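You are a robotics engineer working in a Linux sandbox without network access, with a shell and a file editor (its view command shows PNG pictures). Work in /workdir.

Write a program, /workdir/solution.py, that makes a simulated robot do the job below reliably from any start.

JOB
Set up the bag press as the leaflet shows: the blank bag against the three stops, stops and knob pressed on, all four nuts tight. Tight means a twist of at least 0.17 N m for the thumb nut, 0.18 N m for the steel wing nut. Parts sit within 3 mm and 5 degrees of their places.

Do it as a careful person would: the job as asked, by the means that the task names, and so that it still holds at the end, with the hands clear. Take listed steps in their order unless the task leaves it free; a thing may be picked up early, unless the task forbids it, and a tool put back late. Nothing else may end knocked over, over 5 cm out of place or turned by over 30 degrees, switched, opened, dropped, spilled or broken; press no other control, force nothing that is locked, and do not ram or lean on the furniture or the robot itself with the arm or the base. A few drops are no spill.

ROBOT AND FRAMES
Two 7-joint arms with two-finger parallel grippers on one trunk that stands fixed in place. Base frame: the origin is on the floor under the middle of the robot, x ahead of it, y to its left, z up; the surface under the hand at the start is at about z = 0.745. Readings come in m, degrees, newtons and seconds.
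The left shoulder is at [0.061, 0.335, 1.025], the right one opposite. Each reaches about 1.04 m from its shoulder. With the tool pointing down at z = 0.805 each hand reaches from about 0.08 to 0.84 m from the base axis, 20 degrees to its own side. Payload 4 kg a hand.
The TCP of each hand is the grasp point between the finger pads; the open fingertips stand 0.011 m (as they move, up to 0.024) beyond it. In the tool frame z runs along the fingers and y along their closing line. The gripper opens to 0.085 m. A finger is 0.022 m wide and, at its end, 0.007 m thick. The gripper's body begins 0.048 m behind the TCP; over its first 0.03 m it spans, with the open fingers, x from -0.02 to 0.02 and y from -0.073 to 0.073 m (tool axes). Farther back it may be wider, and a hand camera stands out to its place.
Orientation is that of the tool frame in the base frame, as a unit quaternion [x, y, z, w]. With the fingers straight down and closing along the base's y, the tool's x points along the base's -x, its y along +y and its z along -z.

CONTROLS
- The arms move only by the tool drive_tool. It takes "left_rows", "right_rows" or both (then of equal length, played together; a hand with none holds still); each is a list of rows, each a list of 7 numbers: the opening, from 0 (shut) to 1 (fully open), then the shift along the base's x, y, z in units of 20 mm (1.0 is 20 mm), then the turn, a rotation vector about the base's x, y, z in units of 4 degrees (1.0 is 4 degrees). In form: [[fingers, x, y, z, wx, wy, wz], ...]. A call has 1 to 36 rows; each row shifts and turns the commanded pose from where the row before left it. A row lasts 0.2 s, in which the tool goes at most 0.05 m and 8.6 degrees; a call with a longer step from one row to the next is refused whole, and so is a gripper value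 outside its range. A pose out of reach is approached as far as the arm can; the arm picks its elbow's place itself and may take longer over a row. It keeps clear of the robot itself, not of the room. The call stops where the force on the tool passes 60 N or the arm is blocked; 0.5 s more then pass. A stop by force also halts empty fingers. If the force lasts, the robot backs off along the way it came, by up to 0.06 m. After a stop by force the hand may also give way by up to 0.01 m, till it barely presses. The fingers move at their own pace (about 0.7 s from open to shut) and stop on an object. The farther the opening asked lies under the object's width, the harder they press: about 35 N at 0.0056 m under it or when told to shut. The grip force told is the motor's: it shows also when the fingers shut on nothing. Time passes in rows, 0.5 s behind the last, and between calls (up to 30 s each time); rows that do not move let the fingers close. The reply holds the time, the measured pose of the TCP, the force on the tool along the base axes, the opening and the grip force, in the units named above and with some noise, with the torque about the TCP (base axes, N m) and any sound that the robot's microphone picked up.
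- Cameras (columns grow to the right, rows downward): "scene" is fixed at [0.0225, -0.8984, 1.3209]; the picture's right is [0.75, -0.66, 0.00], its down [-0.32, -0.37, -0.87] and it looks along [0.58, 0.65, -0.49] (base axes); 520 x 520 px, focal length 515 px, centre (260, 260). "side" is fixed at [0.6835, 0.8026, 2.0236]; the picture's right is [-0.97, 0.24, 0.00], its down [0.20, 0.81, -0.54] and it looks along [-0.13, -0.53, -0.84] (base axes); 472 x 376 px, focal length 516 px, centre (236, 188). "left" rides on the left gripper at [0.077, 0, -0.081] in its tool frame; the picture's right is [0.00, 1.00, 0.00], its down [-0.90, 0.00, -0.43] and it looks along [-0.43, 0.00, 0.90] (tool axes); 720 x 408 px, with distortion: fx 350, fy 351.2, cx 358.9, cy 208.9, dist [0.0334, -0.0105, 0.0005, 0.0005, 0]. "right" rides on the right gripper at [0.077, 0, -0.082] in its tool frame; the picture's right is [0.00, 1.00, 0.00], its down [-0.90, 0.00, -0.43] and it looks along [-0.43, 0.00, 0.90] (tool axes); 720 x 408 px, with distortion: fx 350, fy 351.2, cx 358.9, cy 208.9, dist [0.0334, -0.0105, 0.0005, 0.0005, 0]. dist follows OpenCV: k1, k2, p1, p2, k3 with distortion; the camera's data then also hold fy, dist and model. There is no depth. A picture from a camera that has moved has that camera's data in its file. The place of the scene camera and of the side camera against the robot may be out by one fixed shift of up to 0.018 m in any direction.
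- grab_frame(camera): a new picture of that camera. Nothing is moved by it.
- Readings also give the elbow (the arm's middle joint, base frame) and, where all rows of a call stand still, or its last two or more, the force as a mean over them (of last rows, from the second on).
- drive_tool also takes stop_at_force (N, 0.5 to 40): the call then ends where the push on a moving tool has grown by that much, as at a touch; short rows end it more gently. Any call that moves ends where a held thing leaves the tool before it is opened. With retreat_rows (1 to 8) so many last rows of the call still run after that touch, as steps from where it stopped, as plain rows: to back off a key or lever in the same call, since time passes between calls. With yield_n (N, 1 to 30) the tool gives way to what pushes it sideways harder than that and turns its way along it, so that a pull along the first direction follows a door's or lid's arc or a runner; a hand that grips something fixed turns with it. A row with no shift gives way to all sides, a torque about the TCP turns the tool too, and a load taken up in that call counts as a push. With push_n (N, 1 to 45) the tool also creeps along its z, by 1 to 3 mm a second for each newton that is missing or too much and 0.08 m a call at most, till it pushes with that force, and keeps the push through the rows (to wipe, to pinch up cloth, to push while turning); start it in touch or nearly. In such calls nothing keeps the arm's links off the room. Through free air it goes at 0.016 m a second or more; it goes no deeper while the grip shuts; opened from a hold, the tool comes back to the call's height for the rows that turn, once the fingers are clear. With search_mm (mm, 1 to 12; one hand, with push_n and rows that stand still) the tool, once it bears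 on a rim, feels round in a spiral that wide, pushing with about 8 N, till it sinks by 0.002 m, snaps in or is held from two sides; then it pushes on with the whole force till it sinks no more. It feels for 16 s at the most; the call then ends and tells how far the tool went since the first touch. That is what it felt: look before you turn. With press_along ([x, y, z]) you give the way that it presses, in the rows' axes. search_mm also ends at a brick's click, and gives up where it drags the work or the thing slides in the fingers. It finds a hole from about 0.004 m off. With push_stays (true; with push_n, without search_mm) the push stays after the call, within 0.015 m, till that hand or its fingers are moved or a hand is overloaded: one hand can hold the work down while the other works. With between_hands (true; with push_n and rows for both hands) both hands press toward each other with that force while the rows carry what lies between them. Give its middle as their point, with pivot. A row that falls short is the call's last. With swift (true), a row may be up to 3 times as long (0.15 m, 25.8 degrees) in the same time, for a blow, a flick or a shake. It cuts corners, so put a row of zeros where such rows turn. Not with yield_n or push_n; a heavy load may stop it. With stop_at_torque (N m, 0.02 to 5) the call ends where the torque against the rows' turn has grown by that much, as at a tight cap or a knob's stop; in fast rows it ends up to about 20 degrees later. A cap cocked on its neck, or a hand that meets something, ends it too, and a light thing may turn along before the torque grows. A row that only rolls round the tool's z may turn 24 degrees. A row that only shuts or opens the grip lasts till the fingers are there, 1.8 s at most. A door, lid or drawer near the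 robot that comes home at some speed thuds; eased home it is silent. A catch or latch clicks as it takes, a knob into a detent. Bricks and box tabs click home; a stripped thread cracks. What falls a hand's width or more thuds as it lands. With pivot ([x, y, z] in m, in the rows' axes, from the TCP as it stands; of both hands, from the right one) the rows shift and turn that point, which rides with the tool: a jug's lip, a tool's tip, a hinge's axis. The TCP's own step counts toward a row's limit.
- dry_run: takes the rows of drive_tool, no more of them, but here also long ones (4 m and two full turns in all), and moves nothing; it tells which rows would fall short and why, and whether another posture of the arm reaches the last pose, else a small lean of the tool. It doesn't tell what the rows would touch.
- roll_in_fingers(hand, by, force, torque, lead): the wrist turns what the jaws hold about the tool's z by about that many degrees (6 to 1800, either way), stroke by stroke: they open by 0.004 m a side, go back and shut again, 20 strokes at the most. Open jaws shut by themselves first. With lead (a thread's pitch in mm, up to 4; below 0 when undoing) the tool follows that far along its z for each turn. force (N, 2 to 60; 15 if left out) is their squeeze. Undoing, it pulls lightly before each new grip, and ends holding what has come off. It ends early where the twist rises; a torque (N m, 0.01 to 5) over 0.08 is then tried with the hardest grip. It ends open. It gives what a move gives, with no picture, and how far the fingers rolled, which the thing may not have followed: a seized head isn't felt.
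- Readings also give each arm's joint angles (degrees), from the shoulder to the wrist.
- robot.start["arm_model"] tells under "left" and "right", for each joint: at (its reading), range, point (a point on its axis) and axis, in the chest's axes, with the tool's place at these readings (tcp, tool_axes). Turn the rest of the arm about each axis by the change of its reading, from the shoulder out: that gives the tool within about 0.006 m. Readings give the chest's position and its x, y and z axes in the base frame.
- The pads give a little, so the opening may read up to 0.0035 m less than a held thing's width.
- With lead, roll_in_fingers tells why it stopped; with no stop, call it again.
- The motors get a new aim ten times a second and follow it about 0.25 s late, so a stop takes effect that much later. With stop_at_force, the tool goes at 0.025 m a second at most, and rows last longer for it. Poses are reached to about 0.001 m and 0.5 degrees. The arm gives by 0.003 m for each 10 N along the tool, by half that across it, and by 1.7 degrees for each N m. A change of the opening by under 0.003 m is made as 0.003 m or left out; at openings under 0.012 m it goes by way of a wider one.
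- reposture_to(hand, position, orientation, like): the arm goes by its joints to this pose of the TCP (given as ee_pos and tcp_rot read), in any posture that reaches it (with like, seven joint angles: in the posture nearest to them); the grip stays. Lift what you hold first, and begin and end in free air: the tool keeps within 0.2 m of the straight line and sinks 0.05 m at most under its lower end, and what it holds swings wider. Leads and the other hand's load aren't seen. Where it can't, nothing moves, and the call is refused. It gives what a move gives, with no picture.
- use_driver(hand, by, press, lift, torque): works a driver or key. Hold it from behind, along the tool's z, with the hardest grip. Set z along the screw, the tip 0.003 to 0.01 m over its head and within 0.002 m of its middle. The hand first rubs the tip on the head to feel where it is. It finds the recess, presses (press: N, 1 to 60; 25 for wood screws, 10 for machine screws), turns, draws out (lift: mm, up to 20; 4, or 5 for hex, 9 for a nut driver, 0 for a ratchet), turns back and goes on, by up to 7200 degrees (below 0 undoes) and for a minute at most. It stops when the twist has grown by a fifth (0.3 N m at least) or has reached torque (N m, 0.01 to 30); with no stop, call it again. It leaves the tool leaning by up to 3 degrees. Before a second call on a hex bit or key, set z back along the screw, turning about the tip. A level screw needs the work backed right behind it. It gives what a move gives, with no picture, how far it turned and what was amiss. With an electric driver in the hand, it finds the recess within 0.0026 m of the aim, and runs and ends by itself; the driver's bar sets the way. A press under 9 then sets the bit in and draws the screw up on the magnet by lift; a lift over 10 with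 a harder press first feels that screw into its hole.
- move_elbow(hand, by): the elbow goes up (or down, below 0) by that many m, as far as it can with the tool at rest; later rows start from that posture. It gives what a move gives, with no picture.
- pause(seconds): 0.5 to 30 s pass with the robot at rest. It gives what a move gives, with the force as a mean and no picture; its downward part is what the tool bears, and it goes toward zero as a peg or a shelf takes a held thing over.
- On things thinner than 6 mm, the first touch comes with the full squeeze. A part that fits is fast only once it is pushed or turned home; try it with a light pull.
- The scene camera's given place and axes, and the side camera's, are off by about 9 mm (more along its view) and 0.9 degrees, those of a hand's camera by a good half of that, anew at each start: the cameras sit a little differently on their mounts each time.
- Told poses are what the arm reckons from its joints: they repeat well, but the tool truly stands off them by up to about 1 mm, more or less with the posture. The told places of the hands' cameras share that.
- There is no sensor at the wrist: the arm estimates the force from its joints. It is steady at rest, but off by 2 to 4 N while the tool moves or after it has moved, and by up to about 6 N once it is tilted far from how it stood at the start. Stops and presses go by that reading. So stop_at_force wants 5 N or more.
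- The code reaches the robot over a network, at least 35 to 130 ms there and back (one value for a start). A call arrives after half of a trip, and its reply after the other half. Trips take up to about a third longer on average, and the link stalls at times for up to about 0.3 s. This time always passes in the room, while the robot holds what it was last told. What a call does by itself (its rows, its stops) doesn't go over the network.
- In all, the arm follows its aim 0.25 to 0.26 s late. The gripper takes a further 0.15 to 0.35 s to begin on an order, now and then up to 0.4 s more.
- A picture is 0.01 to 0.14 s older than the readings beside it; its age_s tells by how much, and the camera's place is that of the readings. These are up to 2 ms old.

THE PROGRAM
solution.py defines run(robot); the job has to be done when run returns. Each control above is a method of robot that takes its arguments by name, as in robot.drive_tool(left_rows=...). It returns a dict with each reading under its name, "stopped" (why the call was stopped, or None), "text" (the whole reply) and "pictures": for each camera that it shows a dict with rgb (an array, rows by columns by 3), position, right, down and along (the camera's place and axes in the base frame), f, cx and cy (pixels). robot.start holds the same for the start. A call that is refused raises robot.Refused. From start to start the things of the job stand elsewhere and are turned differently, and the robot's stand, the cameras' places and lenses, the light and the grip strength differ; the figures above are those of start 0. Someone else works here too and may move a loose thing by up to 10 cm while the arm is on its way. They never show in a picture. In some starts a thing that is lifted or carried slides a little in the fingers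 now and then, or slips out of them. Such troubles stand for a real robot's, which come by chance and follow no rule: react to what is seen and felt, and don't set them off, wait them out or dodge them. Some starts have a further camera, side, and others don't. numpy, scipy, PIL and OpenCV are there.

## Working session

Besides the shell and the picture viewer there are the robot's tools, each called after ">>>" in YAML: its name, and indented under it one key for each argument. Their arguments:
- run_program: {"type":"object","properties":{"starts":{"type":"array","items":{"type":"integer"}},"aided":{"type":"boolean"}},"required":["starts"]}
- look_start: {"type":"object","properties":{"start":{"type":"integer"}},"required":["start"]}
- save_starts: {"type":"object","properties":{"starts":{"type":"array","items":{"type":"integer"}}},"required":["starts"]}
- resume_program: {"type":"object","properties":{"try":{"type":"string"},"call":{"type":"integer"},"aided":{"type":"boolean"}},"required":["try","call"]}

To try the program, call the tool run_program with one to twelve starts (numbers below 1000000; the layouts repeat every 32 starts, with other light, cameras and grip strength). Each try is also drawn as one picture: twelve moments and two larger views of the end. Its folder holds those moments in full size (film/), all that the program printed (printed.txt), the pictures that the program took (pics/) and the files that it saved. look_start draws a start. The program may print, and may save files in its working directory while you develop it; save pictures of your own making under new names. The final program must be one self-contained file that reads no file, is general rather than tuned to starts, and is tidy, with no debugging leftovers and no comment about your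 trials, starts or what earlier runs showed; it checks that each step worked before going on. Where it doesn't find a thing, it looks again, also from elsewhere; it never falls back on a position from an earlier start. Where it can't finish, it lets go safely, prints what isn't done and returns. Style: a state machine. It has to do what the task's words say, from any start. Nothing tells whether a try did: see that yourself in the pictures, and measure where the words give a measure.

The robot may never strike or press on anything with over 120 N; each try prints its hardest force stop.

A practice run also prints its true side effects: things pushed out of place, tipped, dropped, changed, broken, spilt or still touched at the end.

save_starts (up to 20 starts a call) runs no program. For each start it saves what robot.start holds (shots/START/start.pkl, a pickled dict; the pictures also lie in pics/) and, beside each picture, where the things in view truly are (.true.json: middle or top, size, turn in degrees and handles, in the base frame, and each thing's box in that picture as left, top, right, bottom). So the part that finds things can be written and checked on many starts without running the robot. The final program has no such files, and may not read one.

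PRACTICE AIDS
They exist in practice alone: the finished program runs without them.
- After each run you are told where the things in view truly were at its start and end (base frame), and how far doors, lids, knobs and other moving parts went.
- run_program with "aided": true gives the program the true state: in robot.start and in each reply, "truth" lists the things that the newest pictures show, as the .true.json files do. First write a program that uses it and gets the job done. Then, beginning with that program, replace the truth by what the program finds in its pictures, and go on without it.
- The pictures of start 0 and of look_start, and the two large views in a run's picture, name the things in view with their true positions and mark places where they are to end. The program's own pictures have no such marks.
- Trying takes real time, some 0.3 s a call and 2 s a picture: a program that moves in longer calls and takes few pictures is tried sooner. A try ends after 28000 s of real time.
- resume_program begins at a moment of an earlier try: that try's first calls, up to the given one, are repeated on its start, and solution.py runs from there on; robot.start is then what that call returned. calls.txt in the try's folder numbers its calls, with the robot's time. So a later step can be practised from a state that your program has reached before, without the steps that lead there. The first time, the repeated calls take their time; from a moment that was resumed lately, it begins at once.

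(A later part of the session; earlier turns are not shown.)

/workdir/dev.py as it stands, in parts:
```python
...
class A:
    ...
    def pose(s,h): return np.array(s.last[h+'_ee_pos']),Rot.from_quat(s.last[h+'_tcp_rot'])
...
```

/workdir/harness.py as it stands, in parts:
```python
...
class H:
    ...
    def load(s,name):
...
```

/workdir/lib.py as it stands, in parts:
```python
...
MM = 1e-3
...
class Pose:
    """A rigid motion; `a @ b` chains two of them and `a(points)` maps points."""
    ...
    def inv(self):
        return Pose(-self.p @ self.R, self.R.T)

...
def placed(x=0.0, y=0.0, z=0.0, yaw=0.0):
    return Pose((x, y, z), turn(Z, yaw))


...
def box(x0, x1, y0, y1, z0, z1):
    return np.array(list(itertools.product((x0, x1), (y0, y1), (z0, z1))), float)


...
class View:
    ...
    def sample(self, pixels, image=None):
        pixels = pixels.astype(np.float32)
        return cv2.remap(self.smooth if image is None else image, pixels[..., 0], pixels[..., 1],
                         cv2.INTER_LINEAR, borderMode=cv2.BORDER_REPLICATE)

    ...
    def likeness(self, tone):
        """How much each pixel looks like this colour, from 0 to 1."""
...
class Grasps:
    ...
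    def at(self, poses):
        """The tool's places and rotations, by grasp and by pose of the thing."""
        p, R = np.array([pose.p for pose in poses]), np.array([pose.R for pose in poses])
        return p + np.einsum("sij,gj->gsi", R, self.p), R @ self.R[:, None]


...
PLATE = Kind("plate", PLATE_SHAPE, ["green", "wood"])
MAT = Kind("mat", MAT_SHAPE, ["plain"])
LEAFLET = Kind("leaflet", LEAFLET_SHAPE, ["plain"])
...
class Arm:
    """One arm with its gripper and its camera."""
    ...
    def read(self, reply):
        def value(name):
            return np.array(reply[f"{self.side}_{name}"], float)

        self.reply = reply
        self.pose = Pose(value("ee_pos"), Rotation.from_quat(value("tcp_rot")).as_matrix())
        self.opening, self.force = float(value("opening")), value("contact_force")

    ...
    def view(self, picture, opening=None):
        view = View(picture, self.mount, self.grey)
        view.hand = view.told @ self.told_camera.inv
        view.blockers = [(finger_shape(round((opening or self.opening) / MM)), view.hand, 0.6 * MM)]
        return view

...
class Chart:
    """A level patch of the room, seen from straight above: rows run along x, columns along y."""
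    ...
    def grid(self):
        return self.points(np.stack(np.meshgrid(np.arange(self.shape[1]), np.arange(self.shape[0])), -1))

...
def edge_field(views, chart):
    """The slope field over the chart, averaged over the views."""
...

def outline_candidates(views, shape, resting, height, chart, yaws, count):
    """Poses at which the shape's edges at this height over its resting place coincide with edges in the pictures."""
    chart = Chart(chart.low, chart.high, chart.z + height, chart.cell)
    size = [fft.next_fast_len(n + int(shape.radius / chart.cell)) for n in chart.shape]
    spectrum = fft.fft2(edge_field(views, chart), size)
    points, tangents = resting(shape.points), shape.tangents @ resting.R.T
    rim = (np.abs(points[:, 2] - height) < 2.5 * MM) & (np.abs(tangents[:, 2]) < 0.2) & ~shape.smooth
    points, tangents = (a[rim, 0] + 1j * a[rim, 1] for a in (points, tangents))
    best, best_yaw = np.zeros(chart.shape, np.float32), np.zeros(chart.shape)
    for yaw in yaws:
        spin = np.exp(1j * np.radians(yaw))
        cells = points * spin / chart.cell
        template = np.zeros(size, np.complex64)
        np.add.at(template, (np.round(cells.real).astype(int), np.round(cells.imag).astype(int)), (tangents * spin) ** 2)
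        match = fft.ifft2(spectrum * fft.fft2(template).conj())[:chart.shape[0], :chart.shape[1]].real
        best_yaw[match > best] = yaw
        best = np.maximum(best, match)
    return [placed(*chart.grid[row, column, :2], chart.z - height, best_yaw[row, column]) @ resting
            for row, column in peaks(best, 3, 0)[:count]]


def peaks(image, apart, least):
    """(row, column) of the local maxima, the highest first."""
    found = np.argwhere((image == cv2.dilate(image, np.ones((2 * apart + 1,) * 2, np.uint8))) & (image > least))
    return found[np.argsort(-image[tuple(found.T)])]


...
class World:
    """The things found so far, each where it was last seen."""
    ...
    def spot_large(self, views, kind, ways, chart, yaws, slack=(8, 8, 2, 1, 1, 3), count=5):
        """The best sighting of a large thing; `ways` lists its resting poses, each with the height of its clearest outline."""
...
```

```bash
cd /workdir && cat harness.py build.py x.sh py mon.py meas.py dev.py sv.py tmp/det.py
```

```text
"""dev harness for physics experiments"""
import pickle,os,time
from lib import *
from meas import draw
def truth(r):
    T=r['truth']; return T['things'] if isinstance(T,dict) else T
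class H:
    def __init__(s,robot):
        s.robot=robot; dummy=pickle.load(open('/workdir/shots/0/start.pkl','rb'))['pictures']; robot.start['pictures']={**dummy,**(robot.start.get('pictures') or {})}; s.R,s.L=Arm(robot,'right'),Arm(robot,'left'); s.w=World(); s.n=0
    def save(s,name):
        d={a.side:(a.mount.p,a.mount.R,a.grey,a.aim.p,a.aim.R,a.yaw,a.asked_opening,a.told_camera.p,a.told_camera.R) for a in (s.R,s.L)}
        d['things']=[(t.kind.name,t.pose.p,t.pose.R,t.rating,t.seated) for t in [s.w.plate,s.w.mat]+s.w.things]
        pickle.dump(d,open(f'/workdir/tmp/state_{name}.pkl','wb')); print('saved',name,'t',s.R.reply['t'],s.L.reply['t'])
    def load(s,name):
        import lib
        d=pickle.load(open(f'/workdir/tmp/state_{name}.pkl','rb')); K={k.name:k for k in vars(lib).values() if isinstance(k,Kind)}
        for a in (s.R,s.L):
            v=d[a.side]; a.mount=Pose(v[0],v[1]); a.grey=v[2]; a.aim=Pose(v[3],v[4]); a.yaw=v[5]; a.asked_opening=v[6]; a.told_camera=Pose(v[7],v[8])
        ts=[]
        for n,p,R,r,se in d['things']:
            t=Thing(K[n],Pose(p,R),r); t.seated=se; ts.append(t)
        s.w.plate,s.w.mat=ts[:2]; s.w.things=ts[2:]
    def go(s,a,pose,load=None,**kw):
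        way=route(s.w,a,pose,load)
        if way is None: print('NO ROUTE',np.round(pose.p,3)); way=[a.aim.raised(max(0,.95-a.aim.p[2])),pose.raised(max(0,.95-pose.p[2])),pose]
        ok=a.move(*way,**kw)
        if not ok: print('MISS',a.reply['stopped'],np.round(a.pose.p-pose.p,4))
    def look(s,a,target,span,yaw=None,*but):
        s.go(a,viewpoint(s.w,a,np.array(target),span,yaw,*but)); return a.look()
    def show(s,v,*pairs,tag=''):
        s.n+=1; cv2.imwrite(f'v{s.n:02d}_{tag}.png',draw(v,pairs[0][0],pairs[0][1],400,40,pairs[1:]))
    def survey(s):
        T=truth(s.robot.start); bag=[t for t in T if 'bag' in t['name']][0]; w=s.w
        P=placed(bag['centre'][0]-.159,bag['centre'][1]-.32,.772,-90)
        w.plate=Thing(PLATE,P); w.mat=Thing(MAT,P@placed(.0004,.0972,-.018))
        w.things=[Thing(EASEL,P@placed(.0405,.1832,-.018)),Thing(HOLDER,P@placed(.3105,.1515,-.018)),Thing(BAG_STAND,P@placed(-.32,.156,-.018))]
        for t in T:
            c=np.array(t['centre'])
            if 'bag' in t['name']: w.things.append(Thing(BAG,Pose(c,P.R@turn(X,93))))
            for n,k in (('hinge bar',BAR),('printing screen',SCREEN),('squeegee',SQUEEGEE)):
                if n in t['name']:
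                    R=turn(Z,t['yaw']); p=c-R@k.shape.centre; p[2]=.754; w.things.append(Thing(k,Pose(p,R)))
        for a in (s.R,s.L): a.unwind()
        V={}
        for a,spots in ((s.L,[(-.33,-.05,-90),(-.33,.1,0),(-.33,-.05,0),(-.1,0,30),(-.33,-.05,90)]),(s.R,[(.36,-.08,-90),(.38,.2,-90),(.38,.2,0),(.38,.02,0),(.38,-.13,0),(.36,-.05,90),(0,0,45)])):
            pics=[]
            for x,y,yaw in spots:
                s.go(a,viewpoint(w,a,P((x,y,-.018)),.28,yaw)); pics.append(a.picture())
            print(a.side,'calibrated',calibrate(a,pics,.754),np.round(a.mount.p*1e3,1))
            V[a]=[a.view(p) for p in pics]
            spots=w.mat.pose(np.c_[np.random.default_rng(0).uniform(-1,1,(500,2))*(.46,.28),np.zeros(500)])
            cols=np.vstack([v.sample(v.project(spots[v.sees(spots)])[None])[0] for v in V[a]])
            a.grey=np.median(cols/cols.mean(1,keepdims=True),0)
            for v in V[a]: v.grey=a.grey
            if a is s.L: a.move(Pose((.35,.55,1.05),DOWN))
        w.plate.pose=fit(w.dress(V[s.R]),PLATE_SHAPE,P,(5,5,.5,.05,.05,1))
        for t in w.all(BAR,SCREEN): t.pose=fit(w.dress(V[s.L],t),t.shape,t.pose,RESTING)
        for t in w.all(SQUEEGEE): t.pose=fit(w.dress(V[s.R],t),t.shape,t.pose,FREE)
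        w.spot_small_parts(V[s.R],SMALL_KINDS)
        print([(t.kind.name,np.round(t.pose.p,3).tolist(),round(t.pose.yaw),round(t.pose.tilt),round(float(t.rating),2)) for t in [w.plate]+w.things])
    def inspect(s,a,t):
        a.asked_opening=FULL_OPENING; v1=s.look(a,t.place,.17 if t.kind in SMALL_KINDS else .24,None,t); a.move(a.aim.shifted(a.aim.R[:,1]*.05)); v2=a.look()
        V=s.w.dress([v1,v2],t)
        if t.kind in SMALL_KINDS:
            s.w.things.remove(t); n=s.w.identify(V,[t.kind],t.place,True,[t]); s.w.things.append(t); z0=n.pose.p[2]; s.w.settle(n,(v1.pose.p+v2.pose.p)/2); print('z seen',round(z0,4))
        else: n=sighting(V,t.kind,fit(V,t.shape,t.pose,FREE if t.kind in (BAG,SQUEEGEE) else RESTING))
        print('inspect',t.kind.name,np.round((n.place-t.place)*1e3,1),round(n.pose.tilt,1),round(n.rating,2),np.round(n.pose.p,4)); t.pose=n.pose
    def pick(s,a,t,goal,easy=15):
        w=s.w; st=End(w,a,t,t.pose,footing(t.kind,t.pose,w.ground(t.place[None])[0],30)); en=End(w,a,t,goal,footing(t.kind,goal,w.ground(goal.p[None])[0],easy))
        tr=cheapest_transfer(a,st,en); tool=tr.start@tr.grasp
        print('plan',round(tr.cost,2),'w',tr.width,'pick',np.round(tool.p,3),np.round(yaw_and_lean(tool.R)[1]),round(yaw_and_lean(tool.R)[0]),'place',np.round(yaw_and_lean((tr.goal@tr.grasp).R)[1]))
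        a.asked_opening=tr.width+2*PLAY
        s.go(a,tool.raised(.04)); a.move(tool,pace=.008,stop_at_force=12)
        a.set_opening(max(0,tr.width-.008)); print('gripped',a.opening,a.reply[a.side+'_gripper_force'],a.force)
        t.in_hand=a.pose.inv@tr.start; a.move(a.aim.raised(.04),pace=.02)
        return tr
    def inhand(s,a,t,v,slack=(2,.4,1.5,.5,2,.5)):
        p0=v.hand@t.in_hand; p=fit([v],t.shape,p0,slack,axes=v.hand.R)
        print('in hand',np.round(v.hand.R.T@(p(t.shape.centre)-p0(t.shape.centre))*1e3,2),np.round(v.hand.R.T@rotation_vector(p.R@p0.R.T),1),round(edge_score([v],t.shape,p),2))
        t.in_hand=v.hand.inv@p; t.pose=p
    def hover(s,a,t,goal,entry,pins,base):
        tool=(goal@t.in_hand.inv).raised(entry+.018); tool=tool.shifted(-unit(tool.R[:,0]*(1,1,0))*.05)
        s.go(a,tool,t); v=a.look(); s.inhand(a,t,v)
        V=s.w.dress([v],*([base] if base is not s.w.plate else []))
        b=fit(V,base.shape,base.pose,(2,2,.3,.05,.05,.5)); b2=fit(V,pins,b,(1.5,1.5,.2,.02,.02,.2),(4,3,2,2))
        local=base.pose.inv@goal; print('base',np.round(((b@local).p-goal.p)*1e3,2),'pins',np.round(((b2@local).p-goal.p)*1e3,2),round(edge_score(V,pins,b2),2))
        s.show(V[0],(pins,b2),tag='pins'); s.show(v,(t.shape,t.pose),tag='held')
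        return b2@local
    def down(s,a,t,goal,entry,force=12,extra=.002):
        tool=goal@t.in_hand.inv
        a.move(tool.raised(entry+.018),tool.raised(entry+.003),pace=.02); f0=a.force
        ok=a.move(tool.raised(-extra),pace=.002,stop_at_force=force)
        print('down',ok,np.round((a.pose.p-tool.p)*1e3,2),np.round(a.force-f0,1),a.reply['text'].split('\n')[0][:200] if not ok else '',a.reply.get('sound'))
    def release(s,a,t,width):
        t.pose=a.pose@t.in_hand; a.set_opening(width+2*PLAY); a.move(a.aim.raised(.05),pace=.02); t.seated=True
def pins_near(x,y,r=20): return Shape([p for p in PLATE_PINS if np.hypot(*(p[:,:2].mean(0)-(x,y)))<r],step=.7)

def rep(a,tag,ref=None):
    t=a.reply['text']; i=t.find('chest axes'); tail=t[t.find('\n',i)+1:] if '\n' in t[i:] else ''
    print(tag,'t',a.reply['t'],np.round((a.pose.p-(ref.p if ref else 0))*1e3,1),'yaw',round(yaw_and_lean(a.pose.R)[0],1),'F',a.force,'T',a.reply[a.side+'_ft_torque'],'op',a.opening,'|',tail.replace('\n',' / ')[:420])
def seek(s,a,t,goal,entry,off=(0,0,0),push=12):
    tool=(goal@t.in_hand.inv)
    a.move(tool.raised(entry+.018),tool.raised(entry+.002).shifted(np.array(off)*MM),pace=.02); rep(a,'above',tool)
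    a.drive(a.rows([a.aim]*2),push_n=push,search_mm=4,press_along=[0,0,-1]); rep(a,'search',tool); a.take_pose_as_aim()
    return tool
H.seek=seek

def tell(h,a,name='thumb nut',cam='scene'):
    r=h.robot.grab_frame(camera=cam); print('   truth',[(t['centre'],t.get('yaw'),t.get('tilt')) for t in truth(r) if name in t['name']])
import glob,sys
s=''.join(open(f).read() for f in sorted(glob.glob('/workdir/src/*.py')))
open('/workdir/lib.py','w').write(s)
if len(sys.argv)>1: s+='\n\n'+open(sys.argv[1]).read()
open('/workdir/solution.py','w').write(s)
#!/bin/bash
# build an experiment that uses harness.py
cd /workdir; python3 build.py
(echo "import sys; sys.path.insert(0,'/workdir')"; echo "from harness import *"; cat $1) > solution.py
#!/bin/bash
rm -f /workdir/tmp/a.png
PYTHONPATH=$PYTHONPATH:/workdir:/workdir/src OMP_NUM_THREADS=1 OPENBLAS_NUM_THREADS=1 exec python3 "$@"
import sys,glob,cv2
from dev import montage
fs=[f for a in sys.argv[3:] for f in sorted(glob.glob(a))]
montage([cv2.imread(f) for f in fs],int(sys.argv[1]),'/workdir/tmp/a.png',float(sys.argv[2]))
print([f.split('/')[-1] for f in fs])
import sys,pickle; sys.path.insert(0,'/workdir'); sys.path.insert(0,'/workdir/src')
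from a_geom import *
from dev import montage, load
def baviews(h): 
    V=[View(c) for c in pickle.load(open(f'/workdir/tmp/ba_{h}.pkl','rb'))]
    return V
def draw(view,shape,pose,s=4,pad=10,extra=(),gain=1.0):
    uv=view.project(pose(shape.corners)); lo=np.maximum(uv.min(0)-pad,0).astype(int); hi=np.minimum(uv.max(0)+pad,view.size).astype(int)
    if (hi<=lo+2).any(): return np.zeros((10,10,3),np.uint8)
    if s>20: s=s/max(hi-lo)
    im=cv2.resize(cv2.convertScaleAbs(view.rgb[lo[1]:hi[1],lo[0]:hi[0],::-1],alpha=gain),None,fx=s,fy=s,interpolation=cv2.INTER_CUBIC)
    for sh,po in [(shape,pose)]+list(extra):
      for p in shown_edges(view,sh,po)[2]:
        cv2.circle(im,tuple(np.round(((p-lo+0.5)*s-0.5)*8).astype(int)),8,(255,0,255),-1,cv2.LINE_AA,3)
    return im
def near(V,shape,pose,n=6,dmax=0.3,vmax=275):
    c=pose(shape.centre); L=[v for v in V if v.within(v.project(c),20) and v.project(c)[1]<vmax and np.linalg.norm(v.pose.p-c)<dmax]
    return sorted(L,key=lambda v:np.linalg.norm(v.pose.p-c))[:n]
def tune(build,th,insts,slack=(5,5,5,.01,.01,5),passes=3,fixed=(),rng=(1.5,0.7,0.4)):
    th=dict(th)
    for it in range(passes):
        sh=build(**th)
        insts=[(V,fit(V,sh,p,slack,(8,6,4,3,2,2) if it==0 else (3,2,2))) for V,p in insts]
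        for k in th:
            if k in fixed: continue
            ds=np.linspace(-1,1,9)*min(rng[min(it,len(rng)-1)],max(0.4*abs(th[k]),0.3)); sc=[]
            for d in ds:
                s=build(**{**th,k:th[k]+d}); sc.append(sum(edge_score(V,s,p) for V,p in insts))
            th[k]=round(th[k]+ds[np.argmax(sc)],2)
    sh=build(**th)
    insts=[(V,fit(V,sh,p,slack,(2,2))) for V,p in insts]
    print({k:float(v) for k,v in th.items()})
    for V,p in insts: print('  ',len(V),np.round(p.p,4),round(p.yaw,2),round(p.tilt,2),round(edge_score(V,sh,p),3))
    return sh,insts
def ortho(v,frame,x0,x1,y0,y1,res=0.25,grid=10,gain=1.0):
    """picture of the plane z=0 of frame; columns = x, rows = -y (mm)"""
    gx,gy=np.meshgrid(np.arange(x0,x1,res),np.arange(y1,y0,-res))
    uv=v.project(frame(np.stack([gx,gy,gx*0],-1)*MM)).astype(np.float32)
    im=cv2.convertScaleAbs(cv2.remap(v.rgb[:,:,::-1],uv[...,0],uv[...,1],cv2.INTER_CUBIC),alpha=gain)
    for x in range(int(np.ceil(x0/grid))*grid,int(x1),grid):
        c=int(round((x-x0)/res)); im[::4,c]=(0,255,255); cv2.putText(im,str(x),(c+1,10),0,0.35,(0,0,255))
    for y in range(int(np.ceil(y0/grid+.01))*grid,int(y1),grid):
        c=int(round((y1-y)/res)); im[c,::4]=(0,255,255); cv2.putText(im,str(y),(0,c-1),0,0.35,(0,0,255))
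    return im
import numpy as np, cv2, json, glob
from scipy.spatial.transform import Rotation as Rot
DOWN=Rot.from_quat([0,1,0,0])
def load(f):
    c=json.load(open(f.replace('.png','.json'))); c['rgb']=cv2.imread(f)[:,:,::-1].copy(); return c
def Kd(c): return np.array([[c['f'],0,c['cx']],[0,c.get('fy',c['f']),c['cy']],[0,0,1.]]),np.array(c.get('dist',[0]*5),float)
def Rm(c): return np.array([c['right'],c['down'],c['along']],float)
def ray(c,uv):
    K,d=Kd(c); n=cv2.undistortPoints(np.array(uv,float).reshape(-1,1,2),K,d).reshape(-1,2)
    r=np.c_[n,np.ones(len(n))]@Rm(c); return r/np.linalg.norm(r,axis=1)[:,None]
def proj(c,P):
    K,d=Kd(c); X=(np.array(P,float).reshape(-1,3)-c['position'])@Rm(c).T
    return cv2.projectPoints(X,np.zeros(3),np.zeros(3),K,d)[0].reshape(-1,2)
def onz(c,uv,z):
    r=ray(c,uv); p=np.array(c['position']); return p+r*((z-p[2])/r[:,2])[:,None]
def tri(obs):
    A=np.zeros((3,3));b=np.zeros(3)
    for c,uv in obs:
        r=ray(c,uv)[0]; M=np.eye(3)-np.outer(r,r); A+=M; b+=M@np.array(c['position'])
    return np.linalg.solve(A,b)
class A:
    def __init__(s,robot):
        s.r=robot; s.last=robot.start
    def pose(s,h): return np.array(s.last[h+'_ee_pos']),Rot.from_quat(s.last[h+'_tcp_rot'])
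    def go(s,h,p,R,o=1.0,step=0.04,**kw):
        p0,R0=s.pose(h); d=np.array(p)-p0; w=(R*R0.inv()).as_rotvec(degrees=True)
        n=int(max(1,np.ceil(np.linalg.norm(d)/step),np.ceil(np.linalg.norm(w)/8)))
        rows=[[o,*(d/n/0.02),*(w/n/4)]]*n
        rows=[[float(x) for x in r] for r in rows]
        s.last=s.r.drive_tool(**{h+'_rows':rows},**kw)
        p1,R1=s.pose(h)
        print(h,np.round(p1-p,4),np.round((R1*R.inv()).as_rotvec(degrees=True),2),s.last['stopped'],s.last[h+'_contact_force'],s.last[h+'_opening'],s.last[h+'_joint angles'])
def yawR(yaw,tilt=0):
    return Rot.from_euler('z',yaw,degrees=True)*Rot.from_euler('y',tilt,degrees=True)*DOWN
def view(a,h,T,yaw,tilt,d,row=-5):
    R=yawR(yaw,tilt); ang=np.radians(25.5+row)
    dirv=R.apply([-np.sin(ang),0,np.cos(ang)])
    cam=np.array(T)-dirv*d; p=cam-R.apply([0.077,0,-0.081])
    a.go(h,p,R); a.r.grab_frame(camera=h)
def montage(ims,cols,out,s=1.0):
    ims=[cv2.resize(i,None,fx=s,fy=s,interpolation=cv2.INTER_CUBIC if s>1 else cv2.INTER_AREA) for i in ims]
    H=max(i.shape[0] for i in ims);W=max(i.shape[1] for i in ims)
    ims=[cv2.copyMakeBorder(i,0,H-i.shape[0],0,W-i.shape[1],cv2.BORDER_CONSTANT) for i in ims]
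    while len(ims)%cols: ims.append(ims[0]*0)
    cv2.imwrite(out,np.vstack([np.hstack(ims[i:i+cols]) for i in range(0,len(ims),cols)]))
import pickle,os,glob,numpy as np
from lib import *
class Rb: pass
RUNS=sorted(glob.glob('/workdir/runs/00[89]_*'))
def survey(run):
    d=pickle.load(open(run+'/survey.pkl','rb')); rb=Rb(); rb.start=d['start']
    f=run+'/mounts.pkl'; M=pickle.load(open(f,'rb')) if os.path.exists(f) else {}
    V={}
    for h in ('right','left'):
        a=Arm(rb,h); pics=[p for p,_,_ in d[h]]
        if h not in M:
            ok=calibrate(a,pics,0.754); M[h]=(a.mount.p,a.mount.R); pickle.dump(M,open(f,'wb'))
            if not ok: print('calib poor',run,h)
        a.mount=Pose(*M[h]); V[h]=[a.view(p) for p in pics]
    T=d['start']['truth']; T=T['things'] if isinstance(T,dict) else T
    bag=[t for t in T if 'bag' in t['name']][0]
    return V,T,placed(bag['centre'][0]-.159,bag['centre'][1]-.32,.772,-90),d
from sv import *
import time,sys
from meas import draw,montage
NAMES={'screen rest':REST,'hinge block':BLOCK,'hinge keeper':KEEPER,'clamp jaw':JAW,'register stop':STOP,'thumb nut':THUMB_NUT}
ims=[]
for run in [r for r in RUNS if r[-2:] in sys.argv[1:] or len(sys.argv)<2]:
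    V,T,P,d=survey(run); t=time.time(); R=V['right']
    mat=P@placed(.0004,.0972,-.018)
    spots=mat(np.c_[np.random.default_rng(0).uniform(-1,1,(500,2))*(.46,.28),np.zeros(500)])
    cols=np.vstack([v.sample(v.project(spots[v.sees(spots)])[None])[0] for v in R]); 
    g=np.median(cols/cols.mean(1,keepdims=True),0)
    for v in R: v.grey=g
    w=World(); w.plate=Thing(PLATE,P); w.mat=Thing(MAT,mat)
    w.things=[Thing(EASEL,P@placed(.0405,.1832,-.018)),Thing(HOLDER,P@placed(.3105,.1515,-.018))]
    w.spot_small_parts(R,SMALL_KINDS)
    found=w.all(*SMALL_KINDS); print(run[-2:],len(found),round(time.time()-t,1),end='')
    out=[]; ok=[]
    for th in found:
        s,k,p=th.rating,th.kind,th.pose
        c=p(k.shape.centre); m=[t for t in T if NAMES.get(t['name']) is k and np.linalg.norm(c-t['centre'])<.012]
        tag=''
        if m:
            dy=wrap(p.yaw-m[0]['yaw']) if len(k.same)<3 else 0
            tl=p.tilt
            if k is KEEPER and tl>90: tl=180-tl; dy=wrap(dy+180)
            tag='ok' if abs(tl-m[0]['tilt'])<5 and abs(dy)<4 and np.linalg.norm(c-m[0]['centre'])<.0045 else f"BAD(dy{dy:.0f},tilt{p.tilt:.0f}/{m[0]['tilt']},{np.linalg.norm(c-m[0]['centre'])*1e3:.0f}mm)"
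        elif k in (WING_NUT,KNOB,THUMB_NUT): tag='ok' if p.tilt<4 else str(np.round(-p.R[2],2))
        if tag=='ok': ok.append(round(float(s),2))
        else: out.append(f'{k.name[-7:]} {s:.2f} {tag}')
        vs=nearest_views(R,c,1)
        if not tag=='ok' and vs:
            im=draw(vs[0],k.shape,p,150); cv2.putText(im,f'{run[-2:]} {k.name[-7:]} {s:.2f}',(0,12),0,.45,(255,0,0)); ims.append(im)
    print('   ok',len(ok),min(ok),max(ok),'; '.join(out))
montage(ims[:100],10,'tmp/a.png')
```

```bash
cd /workdir && ls tmp | head -80; ls shots/0 shots/0/pics; ./py mon.py 2 1.0 start0/pics/000_scene.png start0/pics/000_side.png shots/0/pics/*right.png shots/0/pics/*left.png
```

```text
b.png
ba.py
ba_left.pkl
ba_right.pkl
c1.py
c2.py
c3.py
cal.py
cal59.pkl
det.py
g1.py
g2.py
g3.py
g4.py
g5.py
g6.py
g7.py
g8.py
m.py
m1.py
pad.py
s1.py
state_s59_nut.pkl
state_s59_nut2.pkl
state_s59_survey.pkl
t.py
t2.py
z1.py
z2.py
shots/0:
pics
start.pkl

shots/0/pics:
000_left.json
000_left.png
000_left.true.json
000_right.json
000_right.png
000_right.true.json
000_scene.json
000_scene.png
000_scene.true.json
000_side.json
000_side.png
000_side.true.json
['000_scene.png', '000_side.png', '000_right.png', '000_left.png']
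```

View /workdir/tmp/a.png

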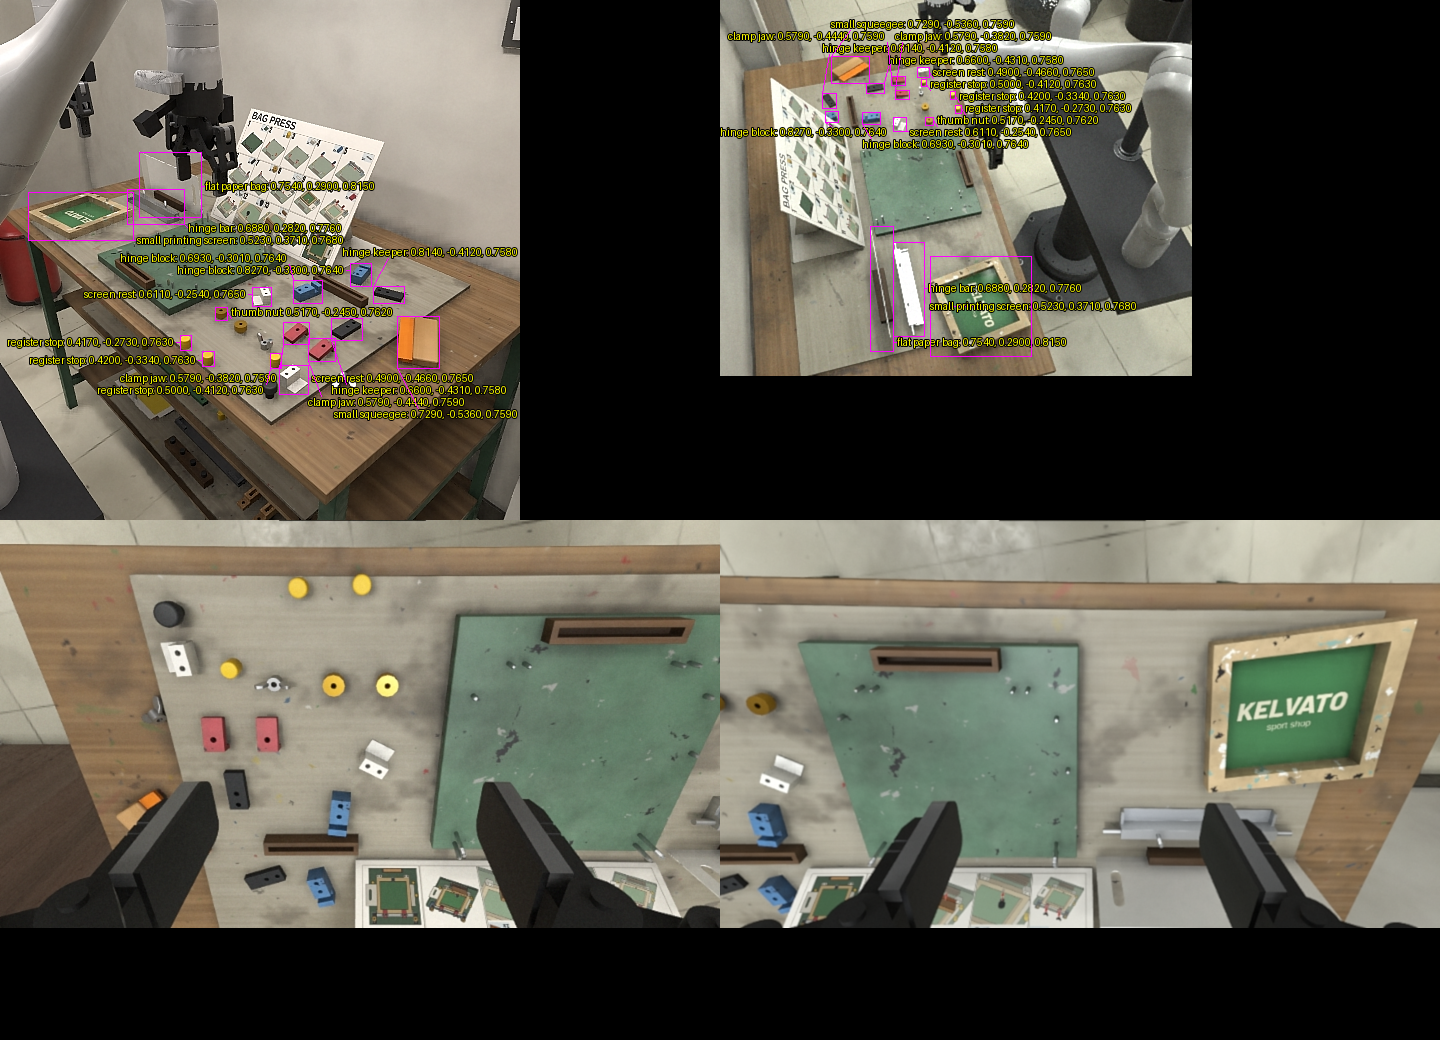

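```bash
cd /workdir && head -20 runs/014_start59/calls.txt; ls runs/014_start59 runs/014_start59/pics | head -40; python3 build.py; cat > tmp/l1.py <<'EOF'
from lib import *
import pickle,time,sys
class Rb: pass
for s in range(32):
    st=pickle.load(open(f'/workdir/shots/{s}/start.pkl','rb')); rb=Rb(); rb.start=st
    import json
    T=json.load(open(f'/workdir/shots/{s}/pics/000_scene.true.json')); T=T['things'] if isinstance(T,dict) else T
    bag=[t for t in T if 'bag' in t['name']]
    P=placed(bag[0]['centre'][0]-.159,bag[0]['centre'][1]-.32,.772,-90) if bag else None
    arms=[Arm(rb,h) for h in ('left','right')]
    V=[a.view(st['pictures'][a.side]) for a in arms]
    w=World(); t=time.time()
    f=w.spot_large(V,PLATE,[(Pose(),0)],Chart((.25,-.45),(.9,.45),.772,3*MM),range(-110,-69,2),count=3)
    p=max(f,key=lambda t:t.rating); w.plate=p
    f=w.spot_large(V,MAT,[(Pose(),0)],Chart(p.pose.p-.2,p.pose.p+.2,.754,3*MM),[p.pose.yaw+d for d in range(-6,7,1)],count=3)
    m=max(f,key=lambda t:t.rating); w.mat=m
    c=m.pose(box(-200,200,0,220,0,0)*MM)
    f=w.spot_large(V,LEAFLET,[(Pose(),3*MM)],Chart(c.min(0),c.max(0),.754,3*MM),[p.pose.yaw+d for d in range(-14,15,2)],count=5)
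    l=max(f,key=lambda t:t.rating)
    r=lambda t:(np.round((P.inv@t.pose).p*1e3).astype(int).tolist(),round((P.inv@t.pose).yaw,1),round(float(t.rating),2)) if P else None
    print(s,r(p),r(m),r(l),round(time.time()-t,1),np.round(arms[0].pose.p,2),np.round(arms[1].pose.p,2))
EOF
./py tmp/l1.py
```

```text
1 8.4 s reposture_to
2 15.6 s reposture_to
3 18.6 s drive_tool
4 18.8 s grab_frame
5 21.9 s drive_tool
6 21.9 s grab_frame
7 23.4 s drive_tool
8 23.5 s grab_frame
9 26.1 s drive_tool
10 26.1 s grab_frame
11 28.5 s drive_tool
12 28.6 s grab_frame
13 34.2 s drive_tool
14 37.2 s drive_tool
15 37.3 s grab_frame
16 39.5 s drive_tool
17 39.5 s grab_frame
18 42.7 s drive_tool
19 42.8 s grab_frame
20 44.4 s drive_tool
runs/014_start59:
calls.txt
film
film.png
pics
printed.txt
solution.py
v01_pins.png
v02_held.png
v03_pins.png
v04_held.png
v05_pins.png
v06_held.png
v07_pins.png
v08_held.png
v09_pins.png
v10_held.png
v11_pins.png
v12_held.png

runs/014_start59/pics:
037_right.json
037_right.png
039_right.json
039_right.png
041_right.json
041_right.png
049_right.json
049_right.png
058_right.json
058_right.png
060_right.json
060_right.png
068_right.json
068_right.png
077_right.json
077_right.png
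079_right.json
079_right.png
087_right.json
0 ([-1, -2, -6], -0.1, 0.77) ([126, -99, -16], -0.8, 0.8) ([244, -90, -18], -1.6, 0.43) 0.6 [0.44 0.12 1.06] [ 0.47 -0.28  1.05]
1 ([5, -1, 4], -0.3, 0.79) ([129, 103, -20], -0.1, 0.83) ([46, 197, -20], 0.9, 1.12) 0.6 [0.44 0.13 1.09] [ 0.41 -0.21  1.09]
2 ([12, 0, -1], -0.2, 0.75) ([74, 102, -18], 0.2, 0.73) ([60, 181, -19], -1.1, 0.7) 0.6 [0.44 0.12 1.1 ] [ 0.51 -0.35  1.  ]
3 ([5, 6, 2], -0.2, 0.97) ([170, 105, -19], 0.0, 0.79) ([224, 175, -18], -6.8, 0.63) 0.6 [0.44 0.14 1.05] [ 0.48 -0.25  1.05]
4 ([-314, 286, 0], -0.0, 0.68) ([-146, 465, -18], 2.8, 0.63) ([-357, 463, -18], -0.0, 1.06) 0.6 [0.45 0.09 1.08] [ 0.47 -0.36  1.08]
5 ([7, 2, 2], -0.0, 0.79) ([-180, -88, -18], -2.0, 0.48) ([-376, 128, -18], -0.3, 0.62) 0.6 [0.53 0.11 1.  ] [ 0.48 -0.25  1.04]
6 ([1, -1, 3], -0.3, 0.93) ([-105, -95, -17], 0.6, 0.64) ([-226, 73, -18], -0.0, 0.57) 0.6 [0.52 0.17 1.02] [ 0.47 -0.28  1.02]
7 ([2, -6, -3], 0.3, 0.96) ([-18, 91, -20], 0.6, 0.87) ([42, 178, -16], -0.5, 1.1) 0.6 [0.51 0.18 1.04] [ 0.41 -0.21  1.09]
8 ([-3, 30, 5], 0.7, 0.71) ([187, -86, -18], 0.5, 0.8) ([355, 3, -18], -7.3, 0.47) 0.6 [0.52 0.14 1.01] [ 0.48 -0.26  1.04]
9 ([0, -9, -4], -0.3, 0.83) ([-136, -106, -19], -0.0, 0.67) ([-233, 74, -18], 0.8, 0.67) 0.6 [0.5  0.21 1.04] [ 0.47 -0.28  1.08]
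10 ([5, -2, 1], -0.7, 0.96) ([-116, 93, -17], -0.0, 0.71) ([43, 189, -18], 0.2, 1.09) 0.6 [0.42 0.2  1.1 ] [ 0.5  -0.22  1.  ]
11 ([0, -2, -5], 0.2, 0.79) ([-69, 100, -19], 0.1, 0.92) ([32, 186, -18], -0.2, 0.98) 0.6 [0.53 0.1  1.  ] [ 0.49 -0.24  1.06]
12 ([-305, -61, 6], 0.1, 0.69) ([-104, 71, -16], 0.3, 0.73) ([32, 178, -20], 1.0, 0.87) 0.6 [0.43 0.16 1.09] [ 0.49 -0.24  1.02]
13 ([-1, -10, 4], 0.4, 0.84) ([8, 93, -16], 0.3, 0.89) ([35, 196, -21], 0.7, 0.95) 0.6 [0.54 0.08 1.05] [ 0.46 -0.29  1.05]
14 ([0, -8, -1], 0.5, 0.74) ([74, 98, -18], -0.0, 0.83) ([32, 185, -18], 0.3, 1.0) 0.6 [0.5  0.22 1.05] [ 0.43 -0.15  1.05]
15 ([-3, -2, 3], 0.2, 0.84) ([135, 99, -18], 0.0, 0.54) ([135, 194, -18], -0.6, 0.93) 0.6 [0.43 0.15 1.07] [ 0.47 -0.27  1.01]
16 ([0, -4, 4], -0.4, 0.76) ([4, 86, -19], 0.4, 0.61) ([-185, 173, -19], 1.3, 0.9) 0.6 [0.41 0.21 1.1 ] [ 0.5  -0.22  1.05]
17 ([-1, -5, -1], -0.3, 0.71) ([145, 98, -18], -0.1, 0.68) ([216, 173, -18], -4.2, 0.71) 0.6 [0.5  0.2  1.02] [ 0.49 -0.23  1.03]
18 ([1, -1, 2], 0.1, 0.87) ([8, 98, -17], 0.2, 0.96) ([47, 184, -17], -1.1, 0.94) 0.6 [0.53 0.12 1.01] [ 0.46 -0.29  1.09]
19 ([2, -6, 1], -0.1, 0.9) ([164, -103, -18], 0.5, 0.64) ([349, 7, -19], -11.5, 0.44) 0.6 [0.43 0.16 1.09] [ 0.43 -0.15  1.05]
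20 ([8, 4, 3], -0.2, 0.91) ([-188, -105, -18], -1.1, 0.56) ([-226, 70, -19], -0.9, 0.59) 0.6 [0.54 0.32 1.  ] [ 0.43 -0.16  1.09]
21 ([-313, 283, 4], -0.7, 0.68) ([-330, 447, -18], -1.1, 0.66) ([-375, 463, -18], -0.1, 1.13) 0.6 [0.54 0.04 1.07] [ 0.51 -0.55  1.02]
22 ([3, -4, 2], 0.4, 0.93) ([-98, 94, -18], -0.0, 0.82) ([39, 188, -18], 1.9, 1.07) 0.6 [0.38 0.   1.03] [ 0.46 -0.45  1.06]
23 ([1, 4, 6], 0.0, 0.89) ([123, -82, -18], 0.9, 0.69) ([272, 98, -18], 10.4, 0.49) 0.6 [0.45 0.08 1.08] [ 0.53 -0.34  1.  ]
24 ([0, -3, -1], 0.4, 0.87) ([-170, 95, -18], 0.5, 0.8) ([19, 184, -18], 0.3, 0.91) 0.6 [0.37 0.04 1.02] [ 0.45 -0.31  1.08]
25 ([3, -9, 1], 0.0, 0.75) ([-82, 94, -16], 0.4, 0.72) ([-169, 173, -18], 2.5, 0.89) 0.6 [0.5  0.22 1.04] [ 0.47 -0.26  1.03]
26 ([-3, -2, -6], -0.0, 0.8) ([116, 92, -20], 0.1, 0.75) ([36, 171, -17], 0.4, 0.83) 0.6 [0.43 0.17 1.1 ] [ 0.51 -0.2   1.02]Traceback (most recent call last):
  File "/workdir/tmp/l1.py", line 19, in <module>
    l=max(f,key=lambda t:t.rating)
ValueError: max() iterable argument is empty
```

```bash
cd /workdir && python3 - <<'EOF'
import re
s=open('src/e_find.py').read()
old=s[s.index('def outline_candidates'):s.index('def peaks')]
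new='''def outline_candidates(views, shape, resting, height, area, yaws, count):
    """Poses within the area at which the shape's edges at this height coincide with edges in the pictures."""
    points, tangents = resting(shape.points), shape.tangents @ resting.R.T
    rim = (np.abs(points[:, 2] - height) < 2.5 * MM) & (np.abs(tangents[:, 2]) < 0.2) & ~shape.smooth
    points, tangents = (a[rim, 0] + 1j * a[rim, 1] for a in (points, tangents))
    border = int(np.abs(points).max() / area.cell) + 2
    chart = Chart(area.low - border * area.cell, area.high + border * area.cell, area.z + height, area.cell)
    size = [fft.next_fast_len(n) for n in chart.shape]
    spectrum = fft.fft2(edge_field(views, chart), size)
    best, best_yaw = np.zeros(area.shape, np.float32), np.zeros(area.shape)
    for yaw in yaws:
        spin = np.exp(1j * np.radians(yaw))
        cells = points * spin / chart.cell
        template = np.zeros(size, np.complex64)
        np.add.at(template, (np.round(cells.real).astype(int), np.round(cells.imag).astype(int)), (tangents * spin) ** 2)
        match = fft.ifft2(spectrum * fft.fft2(template).conj()).real[border:border + area.shape[0], border:border + area.shape[1]]
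        best_yaw[match > best] = yaw
        best = np.maximum(best, match)
    return [placed(*area.grid[row, column], best_yaw[row, column]) @ resting for row, column in peaks(best, 3, 0)[:count]]


def colour_peak(views, tone, chart, size):
    """The middle of the square of this size that shows most of the colour."""
    total, count = np.zeros(chart.shape, np.float32), np.full(chart.shape, 1e-3, np.float32)
    for view in views:
        pixels, covered = chart.pixels(view)
        total += view.sample(pixels, view.likeness(tone)) * covered
        count += covered
    share = cv2.blur(total / count, (round(size / chart.cell),) * 2, borderType=cv2.BORDER_CONSTANT)
    return chart.grid[np.unravel_index(share.argmax(), share.shape)]


'''
s=s.replace(old,new); open('src/e_find.py','w').write(s)
EOF
python3 build.py; cat > tmp/l1.py <<'EOF'
from lib import *
import pickle,time,sys,json
class Rb: pass
for s in range(32):
    st=pickle.load(open(f'/workdir/shots/{s}/start.pkl','rb')); rb=Rb(); rb.start=st
    T=[]
    for c in ('scene','left','right'):
        t=json.load(open(f'/workdir/shots/{s}/pics/000_{c}.true.json')); T+=t['things'] if isinstance(t,dict) else t
    bag=[t for t in T if 'paper bag' in t['name']]
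    P=placed(bag[0]['centre'][0]-.159,bag[0]['centre'][1]-.32,.772,-90) if bag else None
    arms=[Arm(rb,h) for h in ('left','right')]
    V=[a.view(st['pictures'][a.side]) for a in arms]
    for v in V:
        c=v.smooth[v.open_area>0][::50]+6; v.grey=np.median(c/c.mean(1,keepdims=True),0)
    w=World(); t=time.time()
    c=colour_peak(V,'green',Chart((.1,-.6),(1.1,.6),.772,6*MM),.29)
    f=w.spot_large(V,PLATE,[(Pose(),0)],Chart(c-.05,c+.05,.772,3*MM),range(-110,-69,2),count=3)
    p=max(f,key=lambda t:t.rating); w.plate=p
    f=w.spot_large(V,MAT,[(Pose(),0)],Chart(p.pose.p-.2,p.pose.p+.2,.754,3*MM),[p.pose.yaw+d for d in range(-6,7,1)],count=3)
    m=max(f,key=lambda t:t.rating); w.mat=m
    c=p.pose(box(-200,200,150,300,0,0)*MM)
    f=w.spot_large(V,LEAFLET,[(Pose(),3*MM)],Chart(c.min(0),c.max(0),.754,3*MM),[p.pose.yaw+d for d in range(-14,15,2)],count=5)
    l=max(f,key=lambda t:t.rating) if f else m
    r=lambda t:(np.round((P.inv@t.pose).p*1e3).astype(int).tolist(),round((P.inv@t.pose).yaw,1),round(float(t.rating),2)) if P else None
    print(s,r(p),r(m),r(l),round(time.time()-t,1),np.round(V[0].grey,2))
EOF
./py tmp/l1.py
```

```text
0 ([0, -3, -6], -0.2, 0.76) ([6, 72, -18], -0.5, 0.89) ([45, 179, -18], -1.0, 1.0) 0.9 [1.04 1.02 0.93]
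1 ([5, -1, 4], -0.3, 0.77) ([129, 103, -20], -0.1, 0.84) ([46, 197, -20], 0.9, 1.16) 0.8 [1.03 1.03 0.94]
2 ([12, 0, -1], -0.2, 0.75) ([-100, 74, -18], 0.2, 0.88) ([-192, 180, -18], 2.3, 0.86) 0.8 [1.02 1.02 0.94]
3 ([5, 6, 2], -0.1, 0.96) ([126, 105, -19], 0.0, 0.98) ([43, 188, -19], -0.3, 1.08) 0.8 [1.06 1.03 0.91]
4 ([3, 24, -5], -0.1, 1.0) ([7, -100, -14], 0.1, 0.89) ([43, 181, -16], 0.5, 1.13) 0.8 [1.05 1.02 0.9 ]
5 ([4, 2, 1], -0.3, 0.87) ([-2, 133, -18], 0.2, 0.77) ([47, 181, -18], 0.2, 0.97) 0.7 [1.   1.05 0.93]
6 ([1, -1, 3], -0.3, 0.98) ([125, -97, -19], -0.1, 0.76) ([41, 183, -17], -0.4, 1.04) 0.9 [1.04 1.04 0.9 ]
7 ([2, -6, -3], 0.3, 0.95) ([5, 91, -19], 0.6, 1.01) ([42, 178, -16], -0.5, 1.13) 0.8 [1.02 1.02 0.93]
8 ([-3, 6, 4], 0.6, 0.93) ([-9, -95, -19], 0.5, 0.75) ([37, 192, -17], 1.1, 1.05) 0.8 [1.   1.03 0.96]
9 ([0, -9, -1], 0.1, 0.78) ([-6, -109, -14], 0.4, 0.85) ([-197, 291, -18], 0.5, 0.94) 0.8 [1.04 1.03 0.91]
10 ([4, -3, 2], 0.0, 0.91) ([-8, 67, -18], -0.0, 0.91) ([43, 188, -18], 0.1, 1.08) 0.8 [1.03 1.02 0.94]
11 ([0, 2, -5], 0.2, 0.9) ([-38, 100, -19], 0.1, 0.93) ([-129, 182, -18], 0.5, 1.02) 0.9 [1.1  1.03 0.88]
12 ([-3, 5, -11], 0.6, 0.82) ([-4, 97, -20], 0.4, 1.02) ([34, 180, -22], -2.1, 0.87) 0.9 [1.06 1.02 0.91]
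13 ([-1, -4, 4], 0.5, 0.96) ([8, 93, -16], 0.3, 0.92) ([35, 196, -21], 0.7, 1.01) 0.8 [1.04 1.03 0.92]
14 ([1, 0, 3], 0.0, 0.88) ([-3, 97, -18], 0.0, 0.97) ([32, 185, -18], 0.3, 1.07) 0.8 [1.08 1.03 0.88]
15 ([-3, -2, 0], 0.4, 0.84) ([132, 67, -19], 0.6, 0.81) ([39, 195, -18], 0.2, 1.15) 0.8 [1.1  1.04 0.85]
16 ([0, -4, 4], -0.4, 0.74) ([136, 74, -16], 0.1, 0.79) ([-185, 172, -18], 1.2, 0.93) 0.9 [1.05 1.03 0.91]
17 ([0, -4, -5], -0.0, 0.68) ([-10, 98, -18], -0.0, 0.85) ([-197, 195, -18], 1.7, 0.9) 0.8 [1.08 1.02 0.9 ]
18 ([1, -1, 2], 0.1, 0.85) ([122, 98, -20], 0.3, 0.92) ([47, 184, -17], -0.9, 0.97) 0.8 [1.03 1.03 0.92]
19 ([2, -6, 1], -0.1, 0.87) ([-4, -97, -21], -0.0, 0.77) ([42, 179, -17], -0.5, 1.1) 0.7 [1.03 1.04 0.92]
20 ([6, 11, -3], -0.6, 0.74) ([6, -117, -17], 0.2, 0.73) ([-60, 173, -18], -1.3, 0.69) 0.8 [1.06 1.03 0.91]
21 ([1, 47, 8], 0.4, 0.76) ([-1, 103, -25], 0.3, 1.07) ([53, 300, -18], -0.2, 0.92) 0.8 [0.99 1.03 0.97]
22 ([3, -3, 2], 0.4, 0.93) ([3, 94, -16], 0.1, 0.96) ([39, 188, -18], 1.9, 1.07) 0.8 [1.05 1.02 0.93]
23 ([1, 4, 6], 0.0, 0.88) ([3, 73, -11], -0.0, 0.85) ([44, 197, -18], 0.7, 1.2) 0.8 [0.99 1.01 0.98]
24 ([3, -6, 2], -0.7, 0.7) ([121, 98, -20], 0.5, 0.88) ([43, 183, -16], 0.6, 1.0) 0.9 [1.02 1.02 0.95]
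25 ([3, -8, 0], 0.1, 0.8) ([124, 71, -18], 0.1, 0.92) ([43, 178, -18], 0.7, 1.2) 0.8 [1.07 1.03 0.9 ]
26 ([-3, -2, -6], -0.0, 0.87) ([-2, 92, -20], 0.1, 0.95) ([36, 171, -17], 0.4, 0.95) 0.8 [1.12 1.02 0.85]
27 ([-3, -2, -1], 0.1, 0.8) ([0, -92, -17], 1.3, 0.68) ([125, 182, -19], -2.3, 0.83) 0.8 [1.05 1.03 0.9 ]
28 ([-3, -7, 5], 0.0, 0.89) ([-5, 63, -15], 0.1, 1.08) ([105, 182, -18], -0.4, 0.91) 0.9 [1.05 1.03 0.92]
29 ([2, 6, -1], 0.0, 0.84) ([-6, 104, -16], -0.2, 0.76) ([40, 193, -17], -0.6, 1.07) 0.8 [1.1  1.03 0.87]
30 ([-1, -4, -1], -0.1, 0.76) ([5, -99, -18], 0.4, 0.98) ([42, 179, -14], -0.3, 1.17) 0.9 [1.14 1.01 0.82]
31 ([4, -1, -1], 0.1, 0.98) ([-4, 138, -19], 0.3, 0.89) ([41, 188, -25], 1.2, 1.07) 0.8 [1.   1.02 0.96]
```

```bash
cd /workdir && ./py mon.py 2 1.0 shots/4/pics/000_right.png shots/4/pics/000_left.png shots/21/pics/000_right.png shots/21/pics/000_left.png
```

```text
['000_right.png', '000_left.png', '000_right.png', '000_left.png']
```

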